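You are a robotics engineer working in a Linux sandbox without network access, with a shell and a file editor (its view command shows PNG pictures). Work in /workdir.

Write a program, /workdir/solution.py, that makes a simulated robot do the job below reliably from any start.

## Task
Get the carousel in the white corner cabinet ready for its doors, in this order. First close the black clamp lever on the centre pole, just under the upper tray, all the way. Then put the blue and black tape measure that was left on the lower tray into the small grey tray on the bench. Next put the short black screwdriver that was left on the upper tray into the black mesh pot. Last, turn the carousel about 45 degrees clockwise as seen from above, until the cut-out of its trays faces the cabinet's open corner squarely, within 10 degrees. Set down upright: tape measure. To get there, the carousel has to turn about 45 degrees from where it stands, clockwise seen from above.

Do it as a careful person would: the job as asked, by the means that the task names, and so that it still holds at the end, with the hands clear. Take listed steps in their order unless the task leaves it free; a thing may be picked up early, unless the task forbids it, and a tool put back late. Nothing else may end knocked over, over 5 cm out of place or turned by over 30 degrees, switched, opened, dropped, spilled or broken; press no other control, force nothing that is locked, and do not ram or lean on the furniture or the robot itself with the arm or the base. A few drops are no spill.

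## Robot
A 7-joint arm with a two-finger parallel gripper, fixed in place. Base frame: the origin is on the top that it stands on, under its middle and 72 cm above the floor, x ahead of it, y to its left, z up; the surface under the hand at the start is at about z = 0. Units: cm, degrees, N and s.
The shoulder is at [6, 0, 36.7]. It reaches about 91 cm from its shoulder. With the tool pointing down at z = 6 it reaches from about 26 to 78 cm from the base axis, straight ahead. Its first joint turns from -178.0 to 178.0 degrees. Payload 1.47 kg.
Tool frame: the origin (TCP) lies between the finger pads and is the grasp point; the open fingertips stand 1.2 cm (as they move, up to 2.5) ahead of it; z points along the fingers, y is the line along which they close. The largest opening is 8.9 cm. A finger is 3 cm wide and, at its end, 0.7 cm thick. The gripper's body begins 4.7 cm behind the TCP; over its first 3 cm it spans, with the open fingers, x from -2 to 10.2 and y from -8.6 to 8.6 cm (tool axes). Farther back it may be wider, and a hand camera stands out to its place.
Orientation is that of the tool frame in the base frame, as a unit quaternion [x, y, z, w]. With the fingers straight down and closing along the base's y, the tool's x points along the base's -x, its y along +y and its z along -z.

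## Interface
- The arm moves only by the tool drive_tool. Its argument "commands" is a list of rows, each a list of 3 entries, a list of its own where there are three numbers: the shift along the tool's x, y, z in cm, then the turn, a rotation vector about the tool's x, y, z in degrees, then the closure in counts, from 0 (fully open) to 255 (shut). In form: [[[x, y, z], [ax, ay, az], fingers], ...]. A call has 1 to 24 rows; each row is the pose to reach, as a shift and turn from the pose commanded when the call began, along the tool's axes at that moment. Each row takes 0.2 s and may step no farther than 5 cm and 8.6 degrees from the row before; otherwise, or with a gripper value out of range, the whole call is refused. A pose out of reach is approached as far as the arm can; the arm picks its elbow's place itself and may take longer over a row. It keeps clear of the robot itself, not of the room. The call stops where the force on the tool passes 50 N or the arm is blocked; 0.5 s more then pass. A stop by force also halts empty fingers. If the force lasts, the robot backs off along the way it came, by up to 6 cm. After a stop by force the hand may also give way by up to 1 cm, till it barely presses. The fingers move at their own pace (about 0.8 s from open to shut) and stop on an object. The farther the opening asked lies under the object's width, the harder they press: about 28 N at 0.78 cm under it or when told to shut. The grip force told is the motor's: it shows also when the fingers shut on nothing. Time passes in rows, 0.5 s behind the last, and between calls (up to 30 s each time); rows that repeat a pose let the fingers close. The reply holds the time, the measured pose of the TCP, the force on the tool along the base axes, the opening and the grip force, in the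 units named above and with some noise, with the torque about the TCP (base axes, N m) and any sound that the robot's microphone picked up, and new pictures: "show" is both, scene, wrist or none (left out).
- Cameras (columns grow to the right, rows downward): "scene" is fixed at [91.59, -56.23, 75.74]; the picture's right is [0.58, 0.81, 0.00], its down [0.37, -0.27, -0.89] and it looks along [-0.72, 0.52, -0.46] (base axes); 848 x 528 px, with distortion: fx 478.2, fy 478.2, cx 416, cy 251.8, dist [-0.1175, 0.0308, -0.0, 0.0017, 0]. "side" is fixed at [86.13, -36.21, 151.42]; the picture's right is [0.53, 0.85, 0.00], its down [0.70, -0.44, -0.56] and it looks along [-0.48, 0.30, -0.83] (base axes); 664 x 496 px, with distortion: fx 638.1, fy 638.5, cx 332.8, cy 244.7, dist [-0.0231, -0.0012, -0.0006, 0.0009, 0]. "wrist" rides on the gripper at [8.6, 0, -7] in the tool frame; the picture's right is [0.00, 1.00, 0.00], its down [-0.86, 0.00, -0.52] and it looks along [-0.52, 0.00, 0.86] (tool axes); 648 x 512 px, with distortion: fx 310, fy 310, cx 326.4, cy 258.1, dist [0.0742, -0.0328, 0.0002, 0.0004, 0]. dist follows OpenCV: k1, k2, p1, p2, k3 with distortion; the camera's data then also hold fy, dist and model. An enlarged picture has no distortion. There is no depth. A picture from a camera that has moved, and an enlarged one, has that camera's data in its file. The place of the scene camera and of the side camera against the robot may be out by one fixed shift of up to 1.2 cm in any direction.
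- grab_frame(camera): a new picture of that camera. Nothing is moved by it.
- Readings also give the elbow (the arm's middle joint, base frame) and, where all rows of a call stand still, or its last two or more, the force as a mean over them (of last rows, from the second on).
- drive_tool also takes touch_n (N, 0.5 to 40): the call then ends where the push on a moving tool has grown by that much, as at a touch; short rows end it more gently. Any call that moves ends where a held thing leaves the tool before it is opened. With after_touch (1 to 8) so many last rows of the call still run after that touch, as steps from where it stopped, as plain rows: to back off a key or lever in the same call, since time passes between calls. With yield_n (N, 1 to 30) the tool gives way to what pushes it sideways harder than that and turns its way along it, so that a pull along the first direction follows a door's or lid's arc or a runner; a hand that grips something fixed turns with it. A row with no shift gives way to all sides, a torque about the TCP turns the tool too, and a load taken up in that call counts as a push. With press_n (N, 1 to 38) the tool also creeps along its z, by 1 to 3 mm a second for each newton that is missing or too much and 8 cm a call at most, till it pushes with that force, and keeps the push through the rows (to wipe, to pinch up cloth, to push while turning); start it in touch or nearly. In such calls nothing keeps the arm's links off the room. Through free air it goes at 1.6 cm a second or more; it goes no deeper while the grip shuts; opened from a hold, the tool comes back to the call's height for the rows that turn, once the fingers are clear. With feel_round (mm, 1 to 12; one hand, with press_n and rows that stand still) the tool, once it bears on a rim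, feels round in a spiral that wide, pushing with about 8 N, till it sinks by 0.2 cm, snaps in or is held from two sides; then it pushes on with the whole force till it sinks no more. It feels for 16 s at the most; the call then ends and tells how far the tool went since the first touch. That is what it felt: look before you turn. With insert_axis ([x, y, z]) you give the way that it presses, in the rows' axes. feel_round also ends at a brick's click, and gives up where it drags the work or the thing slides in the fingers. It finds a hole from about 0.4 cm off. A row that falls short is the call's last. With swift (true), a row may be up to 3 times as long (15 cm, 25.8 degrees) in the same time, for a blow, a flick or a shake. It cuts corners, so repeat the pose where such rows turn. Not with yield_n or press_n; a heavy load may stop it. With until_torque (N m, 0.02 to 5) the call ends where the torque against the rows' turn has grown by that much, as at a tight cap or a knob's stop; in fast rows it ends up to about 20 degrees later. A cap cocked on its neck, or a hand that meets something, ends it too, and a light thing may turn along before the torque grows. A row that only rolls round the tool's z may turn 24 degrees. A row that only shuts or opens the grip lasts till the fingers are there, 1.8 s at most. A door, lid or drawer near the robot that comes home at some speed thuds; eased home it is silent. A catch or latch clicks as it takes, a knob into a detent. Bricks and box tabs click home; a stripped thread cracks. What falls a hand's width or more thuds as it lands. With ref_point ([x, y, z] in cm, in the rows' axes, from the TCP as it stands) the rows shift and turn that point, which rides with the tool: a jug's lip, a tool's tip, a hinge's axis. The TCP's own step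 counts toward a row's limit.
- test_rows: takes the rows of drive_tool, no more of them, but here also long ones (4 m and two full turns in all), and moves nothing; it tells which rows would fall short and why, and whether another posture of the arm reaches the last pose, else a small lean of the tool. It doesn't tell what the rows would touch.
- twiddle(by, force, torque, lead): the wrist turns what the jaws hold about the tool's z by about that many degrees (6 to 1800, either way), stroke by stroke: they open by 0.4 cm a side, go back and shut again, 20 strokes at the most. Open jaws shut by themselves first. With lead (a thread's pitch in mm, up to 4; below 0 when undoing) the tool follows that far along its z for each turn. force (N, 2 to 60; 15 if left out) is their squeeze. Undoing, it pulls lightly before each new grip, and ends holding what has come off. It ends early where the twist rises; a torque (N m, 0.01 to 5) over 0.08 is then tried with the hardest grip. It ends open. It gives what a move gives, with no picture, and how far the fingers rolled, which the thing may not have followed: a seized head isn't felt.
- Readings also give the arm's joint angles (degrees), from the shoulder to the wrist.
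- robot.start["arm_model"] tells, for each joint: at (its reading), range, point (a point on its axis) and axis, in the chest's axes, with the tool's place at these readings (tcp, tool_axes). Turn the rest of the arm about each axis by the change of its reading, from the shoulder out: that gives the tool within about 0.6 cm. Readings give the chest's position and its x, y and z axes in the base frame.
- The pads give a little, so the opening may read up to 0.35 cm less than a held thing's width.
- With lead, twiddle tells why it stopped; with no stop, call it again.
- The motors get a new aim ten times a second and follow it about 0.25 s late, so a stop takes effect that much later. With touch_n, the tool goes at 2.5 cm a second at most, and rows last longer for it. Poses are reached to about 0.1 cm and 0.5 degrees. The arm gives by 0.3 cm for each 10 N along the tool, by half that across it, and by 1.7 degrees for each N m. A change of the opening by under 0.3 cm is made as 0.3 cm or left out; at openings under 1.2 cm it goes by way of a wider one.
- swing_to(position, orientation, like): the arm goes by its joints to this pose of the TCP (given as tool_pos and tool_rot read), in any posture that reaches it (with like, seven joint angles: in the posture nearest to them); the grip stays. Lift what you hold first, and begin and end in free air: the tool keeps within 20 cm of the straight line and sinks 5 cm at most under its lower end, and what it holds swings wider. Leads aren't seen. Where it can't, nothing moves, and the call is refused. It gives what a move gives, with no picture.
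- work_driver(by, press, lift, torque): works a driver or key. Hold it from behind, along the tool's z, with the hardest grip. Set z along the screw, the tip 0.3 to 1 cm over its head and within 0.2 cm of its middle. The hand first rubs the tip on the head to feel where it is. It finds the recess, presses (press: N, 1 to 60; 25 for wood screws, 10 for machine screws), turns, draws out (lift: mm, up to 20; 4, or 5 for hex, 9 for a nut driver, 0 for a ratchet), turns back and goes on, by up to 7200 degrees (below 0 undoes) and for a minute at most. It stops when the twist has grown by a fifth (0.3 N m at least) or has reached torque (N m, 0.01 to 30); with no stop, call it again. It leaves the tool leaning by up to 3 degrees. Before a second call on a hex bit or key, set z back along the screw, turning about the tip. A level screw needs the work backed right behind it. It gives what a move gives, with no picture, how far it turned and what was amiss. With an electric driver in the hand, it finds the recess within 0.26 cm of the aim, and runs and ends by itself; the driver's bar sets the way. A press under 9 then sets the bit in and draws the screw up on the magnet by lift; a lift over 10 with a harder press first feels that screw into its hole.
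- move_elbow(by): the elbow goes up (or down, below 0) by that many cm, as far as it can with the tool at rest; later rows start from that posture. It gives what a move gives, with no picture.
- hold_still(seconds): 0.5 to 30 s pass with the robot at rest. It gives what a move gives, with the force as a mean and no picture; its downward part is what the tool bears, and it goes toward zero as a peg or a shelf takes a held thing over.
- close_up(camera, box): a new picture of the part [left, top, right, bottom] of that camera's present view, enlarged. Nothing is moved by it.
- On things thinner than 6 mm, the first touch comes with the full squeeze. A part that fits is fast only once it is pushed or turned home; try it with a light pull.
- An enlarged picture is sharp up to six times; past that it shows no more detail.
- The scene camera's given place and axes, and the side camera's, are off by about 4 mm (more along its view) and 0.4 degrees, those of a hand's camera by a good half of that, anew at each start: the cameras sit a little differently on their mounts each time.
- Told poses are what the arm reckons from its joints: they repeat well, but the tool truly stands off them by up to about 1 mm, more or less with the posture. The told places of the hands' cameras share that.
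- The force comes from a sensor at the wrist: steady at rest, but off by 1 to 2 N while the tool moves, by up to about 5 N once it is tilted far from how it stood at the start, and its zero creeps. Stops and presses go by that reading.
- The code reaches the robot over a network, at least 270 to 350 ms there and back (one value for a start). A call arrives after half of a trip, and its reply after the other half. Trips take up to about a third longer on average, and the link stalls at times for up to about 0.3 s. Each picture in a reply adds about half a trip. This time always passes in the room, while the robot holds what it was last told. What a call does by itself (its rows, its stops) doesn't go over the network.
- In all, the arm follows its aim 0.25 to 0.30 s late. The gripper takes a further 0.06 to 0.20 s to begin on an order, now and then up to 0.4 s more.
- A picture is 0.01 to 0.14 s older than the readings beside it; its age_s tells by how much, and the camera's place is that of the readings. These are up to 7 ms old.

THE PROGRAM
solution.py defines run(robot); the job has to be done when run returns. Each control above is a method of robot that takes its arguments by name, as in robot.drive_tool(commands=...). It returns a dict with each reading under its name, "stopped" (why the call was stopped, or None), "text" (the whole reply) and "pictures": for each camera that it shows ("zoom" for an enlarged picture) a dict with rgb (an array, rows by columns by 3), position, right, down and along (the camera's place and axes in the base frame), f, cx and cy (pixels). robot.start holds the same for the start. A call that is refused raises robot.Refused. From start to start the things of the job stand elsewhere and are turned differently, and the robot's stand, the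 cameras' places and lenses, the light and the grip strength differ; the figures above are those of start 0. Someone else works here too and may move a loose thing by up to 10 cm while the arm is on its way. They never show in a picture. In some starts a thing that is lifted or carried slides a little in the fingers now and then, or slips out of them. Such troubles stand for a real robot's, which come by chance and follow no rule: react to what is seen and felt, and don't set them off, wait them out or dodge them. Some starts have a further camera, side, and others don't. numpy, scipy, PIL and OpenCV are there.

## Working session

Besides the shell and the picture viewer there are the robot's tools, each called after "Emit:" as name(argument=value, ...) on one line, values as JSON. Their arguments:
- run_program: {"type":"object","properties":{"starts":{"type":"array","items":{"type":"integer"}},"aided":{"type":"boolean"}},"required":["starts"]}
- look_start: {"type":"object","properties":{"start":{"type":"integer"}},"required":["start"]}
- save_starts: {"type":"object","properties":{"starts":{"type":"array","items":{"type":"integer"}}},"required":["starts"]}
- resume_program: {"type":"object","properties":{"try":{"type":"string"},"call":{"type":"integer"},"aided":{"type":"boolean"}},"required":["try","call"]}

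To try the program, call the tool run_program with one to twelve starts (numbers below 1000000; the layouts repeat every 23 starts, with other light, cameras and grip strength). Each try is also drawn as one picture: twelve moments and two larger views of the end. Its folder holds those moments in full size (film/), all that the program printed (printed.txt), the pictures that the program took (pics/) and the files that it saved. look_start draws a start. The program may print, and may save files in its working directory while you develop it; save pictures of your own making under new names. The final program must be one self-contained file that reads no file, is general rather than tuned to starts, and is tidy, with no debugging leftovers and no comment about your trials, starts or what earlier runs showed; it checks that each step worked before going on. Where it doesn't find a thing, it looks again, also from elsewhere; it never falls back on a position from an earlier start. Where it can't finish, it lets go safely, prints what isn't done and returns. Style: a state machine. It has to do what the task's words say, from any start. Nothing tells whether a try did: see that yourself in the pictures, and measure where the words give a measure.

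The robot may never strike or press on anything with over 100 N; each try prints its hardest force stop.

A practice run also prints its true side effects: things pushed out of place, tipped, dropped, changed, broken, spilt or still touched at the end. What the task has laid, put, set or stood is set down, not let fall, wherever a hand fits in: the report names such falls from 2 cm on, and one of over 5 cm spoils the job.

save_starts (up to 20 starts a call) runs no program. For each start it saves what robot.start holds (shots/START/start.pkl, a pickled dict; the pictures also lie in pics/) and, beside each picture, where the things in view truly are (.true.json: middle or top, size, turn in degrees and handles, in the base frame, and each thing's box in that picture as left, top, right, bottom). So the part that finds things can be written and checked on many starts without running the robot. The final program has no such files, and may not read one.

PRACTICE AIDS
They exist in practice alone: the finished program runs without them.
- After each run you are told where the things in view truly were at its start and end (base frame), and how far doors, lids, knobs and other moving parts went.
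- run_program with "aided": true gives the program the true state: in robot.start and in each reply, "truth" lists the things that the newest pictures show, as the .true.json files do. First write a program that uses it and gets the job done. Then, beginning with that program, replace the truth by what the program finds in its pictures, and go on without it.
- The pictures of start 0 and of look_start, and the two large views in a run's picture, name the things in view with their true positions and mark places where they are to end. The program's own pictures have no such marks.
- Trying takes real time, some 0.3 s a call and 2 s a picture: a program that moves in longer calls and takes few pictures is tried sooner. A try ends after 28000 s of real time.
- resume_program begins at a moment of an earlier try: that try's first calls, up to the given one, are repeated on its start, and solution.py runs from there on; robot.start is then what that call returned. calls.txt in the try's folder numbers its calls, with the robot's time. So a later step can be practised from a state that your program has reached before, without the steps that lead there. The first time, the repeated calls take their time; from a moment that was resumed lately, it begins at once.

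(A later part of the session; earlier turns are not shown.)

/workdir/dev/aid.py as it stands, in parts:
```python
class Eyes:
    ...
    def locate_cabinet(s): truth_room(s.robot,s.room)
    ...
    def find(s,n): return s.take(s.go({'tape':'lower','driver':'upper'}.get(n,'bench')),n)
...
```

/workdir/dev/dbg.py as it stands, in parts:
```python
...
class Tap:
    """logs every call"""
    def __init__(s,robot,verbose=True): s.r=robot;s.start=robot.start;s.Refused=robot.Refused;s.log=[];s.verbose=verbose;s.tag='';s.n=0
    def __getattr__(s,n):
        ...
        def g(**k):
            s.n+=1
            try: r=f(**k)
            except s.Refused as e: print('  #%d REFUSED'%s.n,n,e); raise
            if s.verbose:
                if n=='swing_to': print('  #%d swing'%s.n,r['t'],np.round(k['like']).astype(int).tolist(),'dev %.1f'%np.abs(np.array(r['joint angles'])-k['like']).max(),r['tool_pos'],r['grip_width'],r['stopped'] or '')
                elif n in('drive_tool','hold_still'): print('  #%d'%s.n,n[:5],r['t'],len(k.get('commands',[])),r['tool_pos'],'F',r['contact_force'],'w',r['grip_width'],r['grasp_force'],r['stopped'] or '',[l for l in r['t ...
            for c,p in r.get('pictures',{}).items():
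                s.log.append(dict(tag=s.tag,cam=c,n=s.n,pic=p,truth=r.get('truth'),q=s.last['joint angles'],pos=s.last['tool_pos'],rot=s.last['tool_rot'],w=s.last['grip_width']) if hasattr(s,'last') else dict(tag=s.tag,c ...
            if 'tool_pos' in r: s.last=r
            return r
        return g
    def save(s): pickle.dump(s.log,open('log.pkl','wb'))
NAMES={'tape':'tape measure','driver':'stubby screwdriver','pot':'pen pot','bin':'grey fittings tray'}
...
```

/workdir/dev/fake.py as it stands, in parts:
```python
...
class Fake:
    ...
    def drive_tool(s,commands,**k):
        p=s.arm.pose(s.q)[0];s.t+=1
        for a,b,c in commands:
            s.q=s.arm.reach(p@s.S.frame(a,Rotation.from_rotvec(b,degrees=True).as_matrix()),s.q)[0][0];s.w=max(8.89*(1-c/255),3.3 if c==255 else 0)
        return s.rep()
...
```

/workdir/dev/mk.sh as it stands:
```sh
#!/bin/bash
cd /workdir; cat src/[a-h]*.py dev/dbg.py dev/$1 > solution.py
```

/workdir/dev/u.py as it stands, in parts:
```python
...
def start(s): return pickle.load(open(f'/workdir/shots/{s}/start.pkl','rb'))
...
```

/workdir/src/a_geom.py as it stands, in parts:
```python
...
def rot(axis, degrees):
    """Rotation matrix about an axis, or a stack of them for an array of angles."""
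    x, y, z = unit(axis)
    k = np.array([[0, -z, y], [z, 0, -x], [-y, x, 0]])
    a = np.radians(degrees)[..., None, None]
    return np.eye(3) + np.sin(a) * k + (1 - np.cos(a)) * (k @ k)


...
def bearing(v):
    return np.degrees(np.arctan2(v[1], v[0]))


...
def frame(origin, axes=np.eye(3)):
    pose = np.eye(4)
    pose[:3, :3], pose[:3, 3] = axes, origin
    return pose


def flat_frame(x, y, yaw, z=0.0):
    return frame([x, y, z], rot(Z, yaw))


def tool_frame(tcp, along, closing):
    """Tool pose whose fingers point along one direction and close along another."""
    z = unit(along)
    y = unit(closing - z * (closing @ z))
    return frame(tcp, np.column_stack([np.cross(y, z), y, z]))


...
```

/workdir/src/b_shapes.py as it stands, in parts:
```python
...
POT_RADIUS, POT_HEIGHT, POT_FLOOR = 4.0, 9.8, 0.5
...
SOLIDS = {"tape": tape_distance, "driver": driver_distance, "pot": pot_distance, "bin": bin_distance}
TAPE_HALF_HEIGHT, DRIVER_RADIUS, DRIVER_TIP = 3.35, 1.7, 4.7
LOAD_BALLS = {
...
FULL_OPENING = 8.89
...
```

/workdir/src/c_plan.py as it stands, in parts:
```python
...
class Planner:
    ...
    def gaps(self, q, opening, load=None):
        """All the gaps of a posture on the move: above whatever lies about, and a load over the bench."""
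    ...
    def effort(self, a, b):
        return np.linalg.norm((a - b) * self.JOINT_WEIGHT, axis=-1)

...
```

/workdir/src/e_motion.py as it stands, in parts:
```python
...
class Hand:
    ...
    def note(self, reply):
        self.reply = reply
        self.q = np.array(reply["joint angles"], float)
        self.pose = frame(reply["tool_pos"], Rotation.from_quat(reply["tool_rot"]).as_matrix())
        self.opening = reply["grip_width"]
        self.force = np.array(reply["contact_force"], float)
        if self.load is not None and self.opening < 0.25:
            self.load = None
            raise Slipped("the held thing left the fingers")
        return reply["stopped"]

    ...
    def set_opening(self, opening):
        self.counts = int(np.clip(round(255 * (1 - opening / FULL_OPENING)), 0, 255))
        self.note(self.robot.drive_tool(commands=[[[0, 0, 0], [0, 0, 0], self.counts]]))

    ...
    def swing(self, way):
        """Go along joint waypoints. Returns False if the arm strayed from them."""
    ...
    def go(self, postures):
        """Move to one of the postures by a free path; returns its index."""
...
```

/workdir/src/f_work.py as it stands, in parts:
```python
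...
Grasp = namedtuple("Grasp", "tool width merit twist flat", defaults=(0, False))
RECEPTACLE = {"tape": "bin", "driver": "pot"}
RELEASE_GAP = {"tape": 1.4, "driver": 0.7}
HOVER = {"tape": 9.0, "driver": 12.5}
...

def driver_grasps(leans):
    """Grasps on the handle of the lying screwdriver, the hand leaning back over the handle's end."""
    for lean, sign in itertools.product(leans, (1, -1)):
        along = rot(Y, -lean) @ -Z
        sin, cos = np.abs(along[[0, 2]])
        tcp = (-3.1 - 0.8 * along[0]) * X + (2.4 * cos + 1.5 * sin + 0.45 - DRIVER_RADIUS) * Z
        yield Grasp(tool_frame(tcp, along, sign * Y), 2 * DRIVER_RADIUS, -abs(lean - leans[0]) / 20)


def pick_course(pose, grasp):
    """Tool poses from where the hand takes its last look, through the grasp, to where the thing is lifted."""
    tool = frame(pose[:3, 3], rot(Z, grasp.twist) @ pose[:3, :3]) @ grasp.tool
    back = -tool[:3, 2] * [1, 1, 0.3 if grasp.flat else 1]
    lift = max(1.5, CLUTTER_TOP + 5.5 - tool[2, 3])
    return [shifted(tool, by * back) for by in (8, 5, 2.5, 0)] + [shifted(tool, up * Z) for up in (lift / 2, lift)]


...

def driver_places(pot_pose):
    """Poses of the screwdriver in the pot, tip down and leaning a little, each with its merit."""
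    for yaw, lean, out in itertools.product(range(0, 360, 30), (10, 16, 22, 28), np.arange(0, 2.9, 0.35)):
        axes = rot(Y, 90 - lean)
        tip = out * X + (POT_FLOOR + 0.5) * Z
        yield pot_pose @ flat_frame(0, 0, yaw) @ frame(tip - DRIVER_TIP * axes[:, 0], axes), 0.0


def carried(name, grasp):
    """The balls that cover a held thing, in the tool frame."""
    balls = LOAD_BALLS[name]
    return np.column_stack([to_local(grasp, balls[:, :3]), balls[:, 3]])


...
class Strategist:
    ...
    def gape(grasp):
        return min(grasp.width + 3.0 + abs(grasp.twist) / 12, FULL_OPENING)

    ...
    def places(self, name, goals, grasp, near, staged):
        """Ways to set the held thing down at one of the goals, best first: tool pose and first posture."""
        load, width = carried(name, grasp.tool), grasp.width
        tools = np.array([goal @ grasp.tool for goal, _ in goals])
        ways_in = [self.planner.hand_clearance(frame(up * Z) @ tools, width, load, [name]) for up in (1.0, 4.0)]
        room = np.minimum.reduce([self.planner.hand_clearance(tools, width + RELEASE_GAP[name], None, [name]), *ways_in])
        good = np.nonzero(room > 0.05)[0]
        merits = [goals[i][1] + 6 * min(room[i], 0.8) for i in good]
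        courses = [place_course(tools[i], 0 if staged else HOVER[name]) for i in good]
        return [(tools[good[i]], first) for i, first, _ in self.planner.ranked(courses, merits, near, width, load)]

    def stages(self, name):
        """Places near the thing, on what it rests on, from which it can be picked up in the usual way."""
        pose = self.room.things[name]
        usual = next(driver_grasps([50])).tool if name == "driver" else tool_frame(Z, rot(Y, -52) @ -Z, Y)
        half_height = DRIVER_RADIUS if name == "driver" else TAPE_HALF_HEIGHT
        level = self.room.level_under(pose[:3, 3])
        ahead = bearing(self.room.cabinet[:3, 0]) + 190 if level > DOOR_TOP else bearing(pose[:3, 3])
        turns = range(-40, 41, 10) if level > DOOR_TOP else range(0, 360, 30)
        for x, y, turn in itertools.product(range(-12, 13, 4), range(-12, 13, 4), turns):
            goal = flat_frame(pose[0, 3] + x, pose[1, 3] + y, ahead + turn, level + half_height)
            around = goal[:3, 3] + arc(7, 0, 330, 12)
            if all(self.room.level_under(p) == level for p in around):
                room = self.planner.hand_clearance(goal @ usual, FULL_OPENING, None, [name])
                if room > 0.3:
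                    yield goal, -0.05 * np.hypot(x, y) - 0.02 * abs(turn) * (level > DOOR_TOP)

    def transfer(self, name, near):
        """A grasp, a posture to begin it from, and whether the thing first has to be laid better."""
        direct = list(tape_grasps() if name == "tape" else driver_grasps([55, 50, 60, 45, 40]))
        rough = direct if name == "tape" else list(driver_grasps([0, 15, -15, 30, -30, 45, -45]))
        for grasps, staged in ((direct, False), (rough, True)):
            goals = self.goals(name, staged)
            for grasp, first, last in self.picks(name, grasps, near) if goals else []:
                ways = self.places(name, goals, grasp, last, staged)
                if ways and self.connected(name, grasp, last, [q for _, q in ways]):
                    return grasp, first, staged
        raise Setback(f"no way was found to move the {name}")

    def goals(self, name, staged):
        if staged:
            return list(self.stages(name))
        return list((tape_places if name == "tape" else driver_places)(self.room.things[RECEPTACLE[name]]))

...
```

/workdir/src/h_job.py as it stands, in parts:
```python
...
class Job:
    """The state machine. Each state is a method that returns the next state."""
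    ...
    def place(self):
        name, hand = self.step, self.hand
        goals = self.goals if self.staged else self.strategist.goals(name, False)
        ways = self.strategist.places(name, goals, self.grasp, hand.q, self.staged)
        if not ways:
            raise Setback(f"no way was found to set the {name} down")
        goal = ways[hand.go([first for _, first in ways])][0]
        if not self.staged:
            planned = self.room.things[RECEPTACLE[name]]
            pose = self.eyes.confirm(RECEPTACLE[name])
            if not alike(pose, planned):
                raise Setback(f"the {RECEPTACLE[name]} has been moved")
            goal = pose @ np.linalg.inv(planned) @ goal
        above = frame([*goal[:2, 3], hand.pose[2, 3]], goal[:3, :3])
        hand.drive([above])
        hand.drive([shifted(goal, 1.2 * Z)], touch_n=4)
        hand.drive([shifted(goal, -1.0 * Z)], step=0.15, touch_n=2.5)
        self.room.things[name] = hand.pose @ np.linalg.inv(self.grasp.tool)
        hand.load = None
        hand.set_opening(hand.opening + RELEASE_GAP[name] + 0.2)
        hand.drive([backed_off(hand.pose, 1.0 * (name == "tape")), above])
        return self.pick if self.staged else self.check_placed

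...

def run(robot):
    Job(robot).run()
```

```bash
cd /workdir; python3 - <<'E'
s=open('dev/dbg.py').read()
s=s.replace("""'dev %.1f'%np.abs(np.array(r['joint angles'])-k['like']).max(),r['tool_pos'],r['grip_width'],r['stopped'] or '')""","""'dev %.1f'%np.abs(np.array(r['joint angles'])-k['like']).max(),r['tool_pos'],r['grip_width'],r['contact_force'],r['stopped'] or '',[l for l in r['text'].split('\\n') if 'hear' in l] or '')""")
s=s.replace("            for c,p in r.get('pictures',{}).items():","            if 'tool_pos' in r: s.moves.append((s.n,n,k,{a:b for a,b in r.items() if a not in('pictures','truth')}))\n            for c,p in r.get('pictures',{}).items():")
s=s.replace("s.log=[];","s.log=[];s.moves=[];").replace("def save(s): pickle.dump(s.log,open('log.pkl','wb'))","def save(s): pickle.dump(s.log,open('log.pkl','wb'));pickle.dump(s.moves,open('moves.pkl','wb'))")
s=s.replace("r['stopped'] or '',[l for l in r['text'].split('\\n') if 'sound' in l","(r['stopped'] or '')[:60],[l for l in r['text'].split('\\n') if 'sound' in l")
open('dev/dbg.py','w').write(s)
s=open('src/f_work.py').read()
a=s.index('def driver_grasps');b=s.index('def pick_course')
s=s[:a]+'''def driver_grasp(lean, x, width, merit, side=1):
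    """A grasp on the lying screwdriver with the fingers' corners just off the ground; leaning to its tip is positive."""
    along = rot(Y, lean) @ -Z
    sin, cos = np.abs(along[[0, 2]])
    return Grasp(tool_frame([x, 0, 2.5 * cos + 1.5 * sin + 0.45 - DRIVER_RADIUS], along, side * Y), width, merit)


def shaft_grasps():
    """The hand leans over the tip and holds the shaft, so that the handle can go down into the pot."""
    for lean, side in itertools.product((30, 37, 44, 51), (1, -1)):
        x = 1.0 + 2.5 * np.sin(np.radians(lean)) + 1.5 * np.cos(np.radians(lean))
        yield driver_grasp(lean, x, SHAFT_WIDTH, -abs(lean - 44) / 20, side)


def handle_grasps():
    for lean, side in itertools.product(range(-45, 46, 15), (1, -1)):
        yield driver_grasp(lean, -3.0 + 0.8 * np.sin(np.radians(lean)), HANDLE_WIDTH, -abs(lean) / 40, side)


'''+s[b:]
a=s.index('def driver_places');b=s.index('def carried')
s=s[:a]+'''def driver_places(pot_pose):
    """Poses of the screwdriver in the pot, on its handle's end and leaning a little, each with its merit."""
    for yaw, lean, out in itertools.product(range(0, 360, 30), (10, 16, 22, 28), np.arange(0, 2.1, 0.3)):
        axes = rot(Y, lean - 90)
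        end = -out * X + (POT_FLOOR + 0.3 + 1.2 * np.sin(np.radians(lean))) * Z
        yield pot_pose @ flat_frame(0, 0, yaw) @ frame(end + DRIVER_TIP * axes[:, 0], axes), 0.0


'''+s[b:]
s=s.replace('''usual = next(driver_grasps([50])).tool if name == "driver" else tool_frame(Z, rot(Y, -52) @ -Z, Y)''','''usual = driver_grasp(44, 3.8, 0, 0, -1).tool if name == "driver" else tool_frame(Z, rot(Y, 52) @ -Z, -Y)''')
s=s.replace("ahead = bearing(self.room.cabinet[:3, 0]) + 190 if","ahead = bearing(self.room.cabinet[:3, 0]) + 10 if")
s=s.replace("driver_grasps([55, 50, 60, 45, 40])","shaft_grasps()").replace("list(driver_grasps([0, 15, -15, 30, -30, 45, -45]))","list(handle_grasps())")
s=s.replace('''RELEASE_GAP = {"tape": 1.4, "driver": 0.7}''','''RELEASE_GAP = {"tape": 1.4, "driver": 1.0}''')
s=s.replace("merits = [goals[i][1] + 6 * min(room[i], 0.8) for i in good]","merits = [goals[i][1] + 6 * min(room[i], 1.0) for i in good]")
s=s.replace("return min(grasp.width + 3.0 + abs(grasp.twist) / 12, FULL_OPENING)","return min(max(grasp.width, 2.0) + 3.0 + abs(grasp.twist) / 12, FULL_OPENING)")
open('src/f_work.py','w').write(s)
s=open('src/b_shapes.py').read()
s=s.replace("TAPE_HALF_HEIGHT, DRIVER_RADIUS, DRIVER_TIP = 3.35, 1.7, 4.7","TAPE_HALF_HEIGHT, DRIVER_RADIUS, DRIVER_TIP, HANDLE_WIDTH, SHAFT_WIDTH = 3.35, 1.7, 4.75, 3.5, 0.56")
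open('src/b_shapes.py','w').write(s)
s=open('src/e_motion.py').read()
s=s.replace("self.opening < 0.25","self.opening < 0.12")
open('src/e_motion.py','w').write(s)
s=open('src/h_job.py').read()
s=s.replace("hand.set_opening(hand.opening + RELEASE_GAP[name] + 0.2)","hand.set_opening(self.grasp.width + RELEASE_GAP[name])")
open('src/h_job.py','w').write(s)
s=open('dev/aid.py').read()
s=s[:s.index('def run(robot)')]
open('dev/aid0.py','w').write(s)
open('dev/e4.py','w').write(s+'''
def run(robot):
    robot=Tap(robot);job=Job(robot)
    try:
        T={t['name']:t for t in robot.start['truth']}
        if abs(T['tape measure']['centre'][0]-20.8)<0.05:
            job.eyes.locate_cabinet();hand=job.hand;rng=np.random.default_rng(0)
            for base in ([-15,58,125,90,-16,108,-114],[-21,61,131,84,-20,101,-107],[-49,67,136,117,-10,71,-88],[-70,91,77,98,-155,-26,-30],[-90,96,80,135,-30,64,-119]):
                base=np.array(base,float)
                for k in range(12):
                    q=base+rng.normal(0,3,7)*(k>1)
                    if job.planner.gaps(q,8.9).min()<1: continue
                    if job.planner.effort(hand.q,q)>60: hand.go([q])
                    else: hand.swing([hand.q,q])
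        else:
            job.to_do=['driver'];job.eyes.locate_cabinet();job.eyes.find('pot');job.eyes.find('bin');job.survey=job.pick;job.run()
    finally: robot.save()
''')
E
dev/mk.sh e4.py; cd dev; sed -i 's/3.3 if c==255 else 0/getattr(s,"held",0.6) if c==255 else 0/' fake.py; python3 fake.py 2 5 2>&1 | cut -c1-150 | grep -v swing | head -50
```

```text
===== 2
  truth {'name': 'pen pot', 'centre': [10.9, -18.5, 4.9], 'size': [8.0, 8.0, 9.8], 'yaw': -169.0, 'tilt': 0, 'foot_top_z': [0.0, 9.8], 'box': [349, 34
  truth {'name': 'grey fittings tray', 'top': [19.5, -29.5, 0.3], 'size': [9.4, 13.4], 'yaw': 139.0}
pick driver
  truth {'name': 'stubby screwdriver', 'centre': [23.8, 39.8, 42.6], 'size': [9.5, 3.6, 3.3], 'yaw': -58.0, 'tilt': 0, 'foot_top_z': [40.9, 44.2], 'ha
  grasp 0.56 0 False 37.0 False
  #11 drive 1.3 1 [26.36, 28.31, 61.95] F [0, 0, 0] w 4.985372549019608 0  
  truth {'name': 'stubby screwdriver', 'centre': [23.8, 39.8, 42.6], 'size': [9.5, 3.6, 3.3], 'yaw': -58.0, 'tilt': 0, 'foot_top_z': [40.9, 44.2], 'ha
  #15 drive 1.4 8 [25.77, 36.66, 44.25] F [0, 0, 0] w 4.985372549019608 0  
  #16 drive 1.4 1 [25.77, 36.66, 44.25] F [0, 0, 0] w 0.6 0  
  #17 drive 1.4 2 [25.76, 36.66, 45.75] F [0, 0, 0] w 0.6 0  
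place driver
  truth {'name': 'pen pot', 'centre': [10.9, -18.5, 4.9], 'size': [8.0, 8.0, 9.8], 'yaw': -169.0, 'tilt': 0, 'foot_top_z': [0.0, 9.8], 'box': [349, 34
  #26 drive 2.5 2 [11.05, -18.5, 22.21] F [0, 0, 0] w 0.6 0  
  #27 drive 2.5 9 [11.06, -18.5, 10.91] F [0, 0, 0] w 0.6 0  
  #28 drive 2.5 16 [11.05, -18.5, 8.71] F [0, 0, 0] w 0.6 0  
  #29 drive 2.5 1 [11.05, -18.5, 8.71] F [0, 0, 0] w 1.5688235294117652 0  
  #30 drive 2.6 12 [11.06, -18.5, 22.21] F [0, 0, 0] w 1.5688235294117652 0  
check_placed driver
  #32 drive 2.7 1 [30.71, -24.09, 37.7] F [0, 0, 0] w 8.89 0  
  truth {'name': 'stubby screwdriver', 'centre': [23.8, 39.8, 42.6], 'size': [9.5, 3.6, 3.3], 'yaw': -58.0, 'tilt': 0, 'foot_top_z': [40.9, 44.2], 'ha
  truth {'name': 'pen pot', 'centre': [10.9, -18.5, 4.9], 'size': [8.0, 8.0, 9.8], 'yaw': -169.0, 'tilt': 0, 'foot_top_z': [0.0, 9.8], 'box': [349, 34
The job is done.
===== 5
  truth {'name': 'pen pot', 'centre': [13.5, -21.3, 4.9], 'size': [8.0, 8.0, 9.8], 'yaw': -145.0, 'tilt': 0, 'foot_top_z': [0.0, 9.8], 'box': [371, 31
  truth {'name': 'grey fittings tray', 'top': [34.5, -31.1, 0.3], 'size': [9.4, 13.4], 'yaw': -16.0}
pick driver
  truth {'name': 'stubby screwdriver', 'centre': [20.9, 32.0, 42.6], 'size': [9.5, 3.6, 3.3], 'yaw': -149.0, 'tilt': 0, 'foot_top_z': [40.9, 44.2], 'h
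  grasp 3.5 0 False 15.0 True
  #9 drive 3.8 1 [24.25, 29.78, 61.44] F [0, 0, 0] w 6.484470588235295 0  
  truth {'name': 'stubby screwdriver', 'centre': [20.9, 32.0, 42.6], 'size': [9.5, 3.6, 3.3], 'yaw': -149.0, 'tilt': 0, 'foot_top_z': [40.9, 44.2], 'h
  #12 drive 3.8 8 [23.29, 33.44, 44.15] F [0, 0, 0] w 6.484470588235295 0  
  #13 drive 3.8 1 [23.29, 33.44, 44.15] F [0, 0, 0] w 0.6 0  
  #14 drive 3.8 1 [23.29, 33.44, 44.15] F [0, 0, 0] w 6.484470588235295 0  
  #15 drive 3.8 7 [21.52, 32.37, 51.88] F [0, 0, 0] w 6.484470588235295 0  
  setback: the fingers did not close on the driver as expected
pick driver
  #17 drive 3.9 1 [24.25, 29.78, 61.44] F [0, 0, 0] w 8.89 0  
  truth {'name': 'stubby screwdriver', 'centre': [20.9, 32.0, 42.6], 'size': [9.5, 3.6, 3.3], 'yaw': -149.0, 'tilt': 0, 'foot_top_z': [40.9, 44.2], 'h
  grasp 3.5 0 False 15.0 True
  #19 drive 4.8 1 [24.25, 29.78, 61.44] F [0, 0, 0] w 6.484470588235295 0  
  truth {'name': 'stubby screwdriver', 'centre': [20.9, 32.0, 42.6], 'size': [9.5, 3.6, 3.3], 'yaw': -149.0, 'tilt': 0, 'foot_top_z': [40.9, 44.2], 'h
  #22 drive 4.8 8 [23.29, 33.44, 44.15] F [0, 0, 0] w 6.484470588235295 0  
  #23 drive 4.8 1 [23.29, 33.44, 44.15] F [0, 0, 0] w 0.6 0  
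  #24 drive 4.8 1 [23.29, 33.44, 44.15] F [0, 0, 0] w 6.484470588235295 0  
  #25 drive 4.8 7 [21.52, 32.37, 51.88] F [0, 0, 0] w 6.484470588235295 0  
  setback: the fingers did not close on the driver as expected
pick driver
  #27 drive 4.9 1 [24.25, 29.78, 61.44] F [0, 0, 0] w 8.89 0  
  truth {'name': 'stubby screwdriver', 'centre': [20.9, 32.0, 42.6], 'size': [9.5, 3.6, 3.3], 'yaw': -149.0, 'tilt': 0, 'foot_top_z': [40.9, 44.2], 'h
```

```bash
cd /workdir; ls; wc -l src/*.py dev/*.py; cat src/a_geom.py src/b_shapes.py
```

```text
dev
m.png
m0.png
m1.png
m2.png
m3.png
m7.png
m_003_start4.png
m_003_start5.png
m_side.png
m_wrist.png
pics
runs
shots
solution.py
src
start0
summ.py
  117 src/a_geom.py
  120 src/b_shapes.py
  346 src/c_plan.py
   46 src/d_vision.py
  118 src/e_motion.py
  165 src/f_work.py
  165 src/h_job.py
   27 dev/aid.py
   23 dev/aid0.py
   34 dev/dbg.py
   27 dev/e1.py
   34 dev/e2.py
   18 dev/e3.py
   40 dev/e4.py
   21 dev/fake.py
   27 dev/g1.py
   21 dev/g2.py
   19 dev/g3.py
   19 dev/g4.py
   16 dev/g5.py
   53 dev/kin.py
    9 dev/lay.py
   19 dev/lib.py
   12 dev/t1.py
   61 dev/u.py
   16 dev/v1.py
   15 dev/v2.py
   10 dev/v3.py
    7 dev/v4.py
   38 dev/v5.py
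   10 dev/v6.py
 1653 total
"""Get the corner cabinet's carousel ready for its doors.

A state machine closes the clamp lever, moves the tape measure to the grey tray and the
screwdriver to the mesh pot, and turns the carousel square. The program knows the shapes of
the things and of the arm; where they are it finds in its pictures. Units: cm, degrees, N.
"""
import itertools
from collections import Counter, namedtuple

import cv2
import numpy as np
from scipy.optimize import least_squares, minimize
from scipy.spatial.transform import Rotation

X, Y, Z = np.eye(3)


# ---------------------------------------------------------------- geometry

def unit(v):
    v = np.asarray(v, float)
    return v / np.linalg.norm(v, axis=-1, keepdims=True)


def rot(axis, degrees):
    """Rotation matrix about an axis, or a stack of them for an array of angles."""
    x, y, z = unit(axis)
    k = np.array([[0, -z, y], [z, 0, -x], [-y, x, 0]])
    a = np.radians(degrees)[..., None, None]
    return np.eye(3) + np.sin(a) * k + (1 - np.cos(a)) * (k @ k)


def heading(degrees):
    a = np.radians(degrees)
    return np.stack([np.cos(a), np.sin(a), np.zeros_like(a)], -1)


def bearing(v):
    return np.degrees(np.arctan2(v[1], v[0]))


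def wrap(degrees, period=360):
    return (degrees + period / 2) % period - period / 2


def frame(origin, axes=np.eye(3)):
    pose = np.eye(4)
    pose[:3, :3], pose[:3, 3] = axes, origin
    return pose


def flat_frame(x, y, yaw, z=0.0):
    return frame([x, y, z], rot(Z, yaw))


def tool_frame(tcp, along, closing):
    """Tool pose whose fingers point along one direction and close along another."""
    z = unit(along)
    y = unit(closing - z * (closing @ z))
    return frame(tcp, np.column_stack([np.cross(y, z), y, z]))


def shifted(pose, by):
    return frame(pose[:3, 3] + by, pose[:3, :3])


def backed_off(pose, by):
    return shifted(pose, -by * pose[:3, 2])


def to_base(pose, points):
    return np.asarray(points, float) @ pose[:3, :3].T + pose[:3, 3]


def to_local(pose, points):
    return (np.asarray(points, float) - pose[:3, 3]) @ pose[:3, :3]


def offset(a, b):
    """Shift and rotation vector that lead from pose a to pose b, in a's axes."""
    step = np.linalg.inv(a) @ b
    return step[:3, 3], Rotation.from_matrix(step[:3, :3]).as_rotvec(degrees=True)


def between(a, b, step=1.5, turn=5.0):
    """Poses along the straight way from a to b, without a."""
    shift, spin = offset(a, b)
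    n = int(np.ceil(max(np.linalg.norm(shift) / step, np.linalg.norm(spin) / turn, 1)))
    return [a @ frame(shift * t, Rotation.from_rotvec(spin * t, degrees=True).as_matrix())
            for t in np.arange(1, n + 1) / n]


def arc(radius, first, last, count, z=0.0):
    return radius * heading(np.linspace(first, last, count)) + z * Z


def beyond(*excess):
    """Signed distance to a solid from the amounts by which each of its sides is passed."""
    outside = np.sqrt(sum(np.maximum(e, 0) ** 2 for e in excess))
    return outside + np.minimum(np.maximum.reduce(excess), 0)


def box_distance(p, low, high):
    return beyond(*[np.maximum(low[i] - p[..., i], p[..., i] - high[i]) for i in range(3)])


def post_distance(p, x, y, radius, low, high):
    return beyond(np.hypot(p[..., 0] - x, p[..., 1] - y) - radius,
                  np.maximum(low - p[..., 2], p[..., 2] - high))


def rod_distance(p, a, b, radius):
    a, b = np.asarray(a, float), np.asarray(b, float)
    t = np.clip((p - a) @ (b - a) / ((b - a) @ (b - a)), 0, 1)
    return np.linalg.norm(p - a - t[..., None] * (b - a), axis=-1) - radius


# ---------------------------------------------------------------- shapes
# Cabinet frame: origin on the bench under the pole, x out through the open corner.
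# Carousel frame: the same origin, x through the middle of the trays' cut-out.

LOWER_TRAY, UPPER_TRAY = 9.4, 40.9
TRAY_DEPTH, TRAY_LIP = 2.3, 1.2
RAIL_RADIUS, RAIL_HEIGHT, RAIL_EDGE = 40.25, 4.3, 7.8
RIB_RADII, RIB_END = np.arange(9.0, 37.1, 3.5), 49.7
POLE_RADIUS = 1.25
PANEL_INNER, PANEL_OUTER, PANEL_FRONT, PANEL_BACK, PANEL_TOP = 41.9, 43.7, 8.9, -44.0, 85.0
LEVER_BEARING, LEVER_PIVOT, LEVER_TRAVEL = -93.0, np.array([7.4, 34.6]), 70.0
LEVER_SPINE = np.array([[7.6, 34.6], [8.1, 31.3], [10.3, 28.2], [13.9, 26.9]])
BIN_HALF, BIN_HEIGHT, BIN_FLOOR = np.array([5.2, 7.2]), 4.6, 0.3
POT_RADIUS, POT_HEIGHT, POT_FLOOR = 4.0, 9.8, 0.5
STAND_LOW, STAND_HIGH, MAST = (-14, -13.2, 0), (14, 21.2, 10), (-9.5, 16.5)

# Along the bench's edges, from the pole: its front edge, and room kept for the doors and tools.
BENCH_EDGE, DOOR_TOP, CLUTTER_TOP = 78.0, 6.3, 6.5
BENCH_CLUTTER = [((-17, 55, 0), (50.5, 137, DOOR_TOP)), ((26, 55, 0), (34, 62, 11)), ((-1, 55, 0), (7, 62, 11)),
                 ((39, 21, 0), (47, 49, 5.5)), ((-60, 44, 0), (-17, 140, 10))]


def rail_outline():
    """The rail round a carousel tray, in the carousel frame."""
    edge = [(2.7, 2.7), (4.2, 2.3), (7.5, 2.6), (20, RAIL_EDGE), (35, RAIL_EDGE), (37.3, 7.1), (39.2, 5.2)]
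    half = np.column_stack([edge, np.zeros(len(edge))]) @ rot(Z, -45).T
    half = np.vstack([half, arc(RAIL_RADIUS, -41.7, -180, 56)])
    return np.vstack([half, half[-2:0:-1] * [1, -1, 1]])


def rail_distance_map(reach=60, cell=0.1):
    size = int(2 * reach / cell) + 1
    inside = np.zeros((size, size), np.uint8)
    cv2.fillPoly(inside, [np.round((rail_outline()[:, :2] + reach) / cell).astype(np.int32)], 1)
    table = cell * (cv2.distanceTransform(1 - inside, cv2.DIST_L2, 5)
                    - cv2.distanceTransform(inside, cv2.DIST_L2, 5))

    def look_up(p):
        i = np.clip((p[..., :2] + reach) / cell + 0.5, 0, size - 1).astype(int)
        return table[i[..., 1], i[..., 0]]
    return look_up


outside_rail = rail_distance_map()


def lever_points(points, opening):
    """Points (radius, height) of the open lever at another opening, in the carousel frame."""
    a = np.radians(LEVER_TRAVEL - opening)
    turn = np.array([[np.cos(a), np.sin(a)], [-np.sin(a), np.cos(a)]])
    r, z = ((np.asarray(points) - LEVER_PIVOT) @ turn.T + LEVER_PIVOT).T
    return r[..., None] * heading(LEVER_BEARING) + z[..., None] * Z


def tape_distance(p):
    face = np.where(p[..., 2] > 0, np.hypot(p[..., 0], p[..., 2]) - 3.6,
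                    beyond(np.abs(p[..., 0]) - 3.6, -3.35 - p[..., 2]))
    return beyond(face, np.abs(p[..., 1]) - 1.65)


def driver_distance(p):
    return np.minimum(rod_distance(p, (-3.4, 0, 0), (-1.0, 0, 0), 1.75), rod_distance(p, (0, 0, 0), (4.4, 0, 0), 0.3))


def pot_distance(p):
    return beyond(np.abs(np.hypot(p[..., 0], p[..., 1]) - POT_RADIUS) - 0.2, p[..., 2] - POT_HEIGHT)


def bin_distance(p):
    flare = 0.1 * np.clip(BIN_HEIGHT - p[..., 2], 0, BIN_HEIGHT)
    wall = beyond(np.abs(p[..., 0]) - BIN_HALF[0] + flare, np.abs(p[..., 1]) - BIN_HALF[1] + flare)
    return beyond(np.abs(wall) - 0.15, p[..., 2] - BIN_HEIGHT)


SOLIDS = {"tape": tape_distance, "driver": driver_distance, "pot": pot_distance, "bin": bin_distance}
TAPE_HALF_HEIGHT, DRIVER_RADIUS, DRIVER_TIP, HANDLE_WIDTH, SHAFT_WIDTH = 3.35, 1.7, 4.75, 3.5, 0.56
LOAD_BALLS = {
    "tape": np.array([(x, 0, z, 1.6) for x in (-2, 0, 2) for z in (-1.75, 0)] + [(-1, 0, 1.6, 1.6), (1.2, 0, 1.6, 1.7)]
                     + [(x, y, -3.05, 0.3) for x in (-3.3, 3.3) for y in (-1.25, 1.25)]),
    "driver": np.array([(-3.3, 0, 0, 1.75), (-2, 0, 0, 1.7), (-0.6, 0, 0, 1.4), (1.6, 0, 0, 0.3), (3, 0, 0, 0.3),
                        (4.4, 0, 0, 0.3)])}


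# Balls that cover the arm's links, with all joints at zero: link, x, y, z, radius.
LINK_BALLS = np.array([
    (0, 6, 0, 14, 5.0), (0, 6, 0, 19, 4.8), (0, 6, 0, 24, 4.8), (0, 6, 0, 29, 4.9),
    (0, 6, -1, 36, 5.1), (0, 6, 3, 36.7, 5.0),
    (1, 6, 7.3, 36.7, 5.4), (1, 6, 7.3, 42, 5.3), (1, 6, 7.3, 47, 5.2), (1, 6, 0, 47, 4.9),
    (1, 6, 0, 52, 4.6), (1, 6, 0, 56, 4.5),
    (2, 6.8, 0, 60, 4.5), (2, 9, 1, 63.5, 4.5), (2, 11.25, 1.5, 66, 4.8), (2, 11.25, -3, 66, 4.4),
    (3, 11.25, -7.3, 66, 4.7), (3, 7.4, -7.2, 70, 4.2), (3, 3.5, -6.6, 74, 4.6), (3, 3.5, -3, 74, 4.3),
    (3, 3.5, 0.3, 74, 4.6), (3, 3.5, 0, 79, 4.4), (3, 3.5, 0, 83, 4.4),
    (4, 3.5, -0.5, 86.5, 4.4), (4, 3.5, -4.5, 90.5, 3.9), (4, 3.5, -6.6, 95, 3.7),
    (4, 3.5, -6.2, 100.25, 4.4), (4, 3.5, -2.5, 100.25, 4.1),
    (5, 3.5, 0.3, 100.25, 4.3), (5, -0.4, 0, 100.6, 4.1), (5, -4.2, 0, 100.3, 4.4), (5, -3.6, 0, 104.5, 4.2)])

# Balls that cover the gripper's body and what is mounted on it, in the tool frame.
BODY_BALLS = np.array(
    [(0, 0, -16.5, 4.0), (0, -4.4, -16.5, 1.4), (-4.2, 0, -8.8, 1.9), (-4.2, 0, -10.8, 1.9),
     (9.3, 0, -8.2, 2.4), (6.2, 0, -10.6, 1.3)]
    + [(0, y, -13, 3.8) for y in (-1.2, 1.2)] + [(0, y, -9.7, 3.2) for y in (-2.1, 2.1)]
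    + [(x, y, -6.3, 1.9) for x in (-0.9, 0.9) for y in (-3.5, -1.2, 1.2, 3.5)])
FULL_OPENING = 8.89


def finger_reach(opening):
    """How far the fingertips stand ahead of the TCP."""
    return np.interp(opening, [0, 3.7, 6.0, 7.5, FULL_OPENING], [2.5, 2.4, 2.1, 1.7, 1.2])


def finger_balls(opening):
    half, tip = opening / 2, finger_reach(opening)
    knee = [np.interp(opening, [0, 3.7, FULL_OPENING], v) for v in ([4.3, 6.0, 7.8], [-4.4, -5.0, -6.8])]
    balls = [(x, half + 0.33, tip - back, 0.4) for x in (-1.25, 1.25) for back in (0.35, 1.5, 2.6, 3.7)]
    balls += [(0, half + 0.33, tip - 0.35, 0.4), (0, half + 0.6, tip - 1.4, 0.8), (0, half + 0.6, tip - 2.9, 0.8)]
    balls += [(x, half + 0.9, tip - 4.6, 0.9) for x in (-0.7, 0.7)]
    balls += [(0, half + 2.4, tip - 6.0, 1.2), (0, *knee, 1.2)]
    return np.vstack([balls, np.array(balls) * [1, -1, 1, 1]])
```

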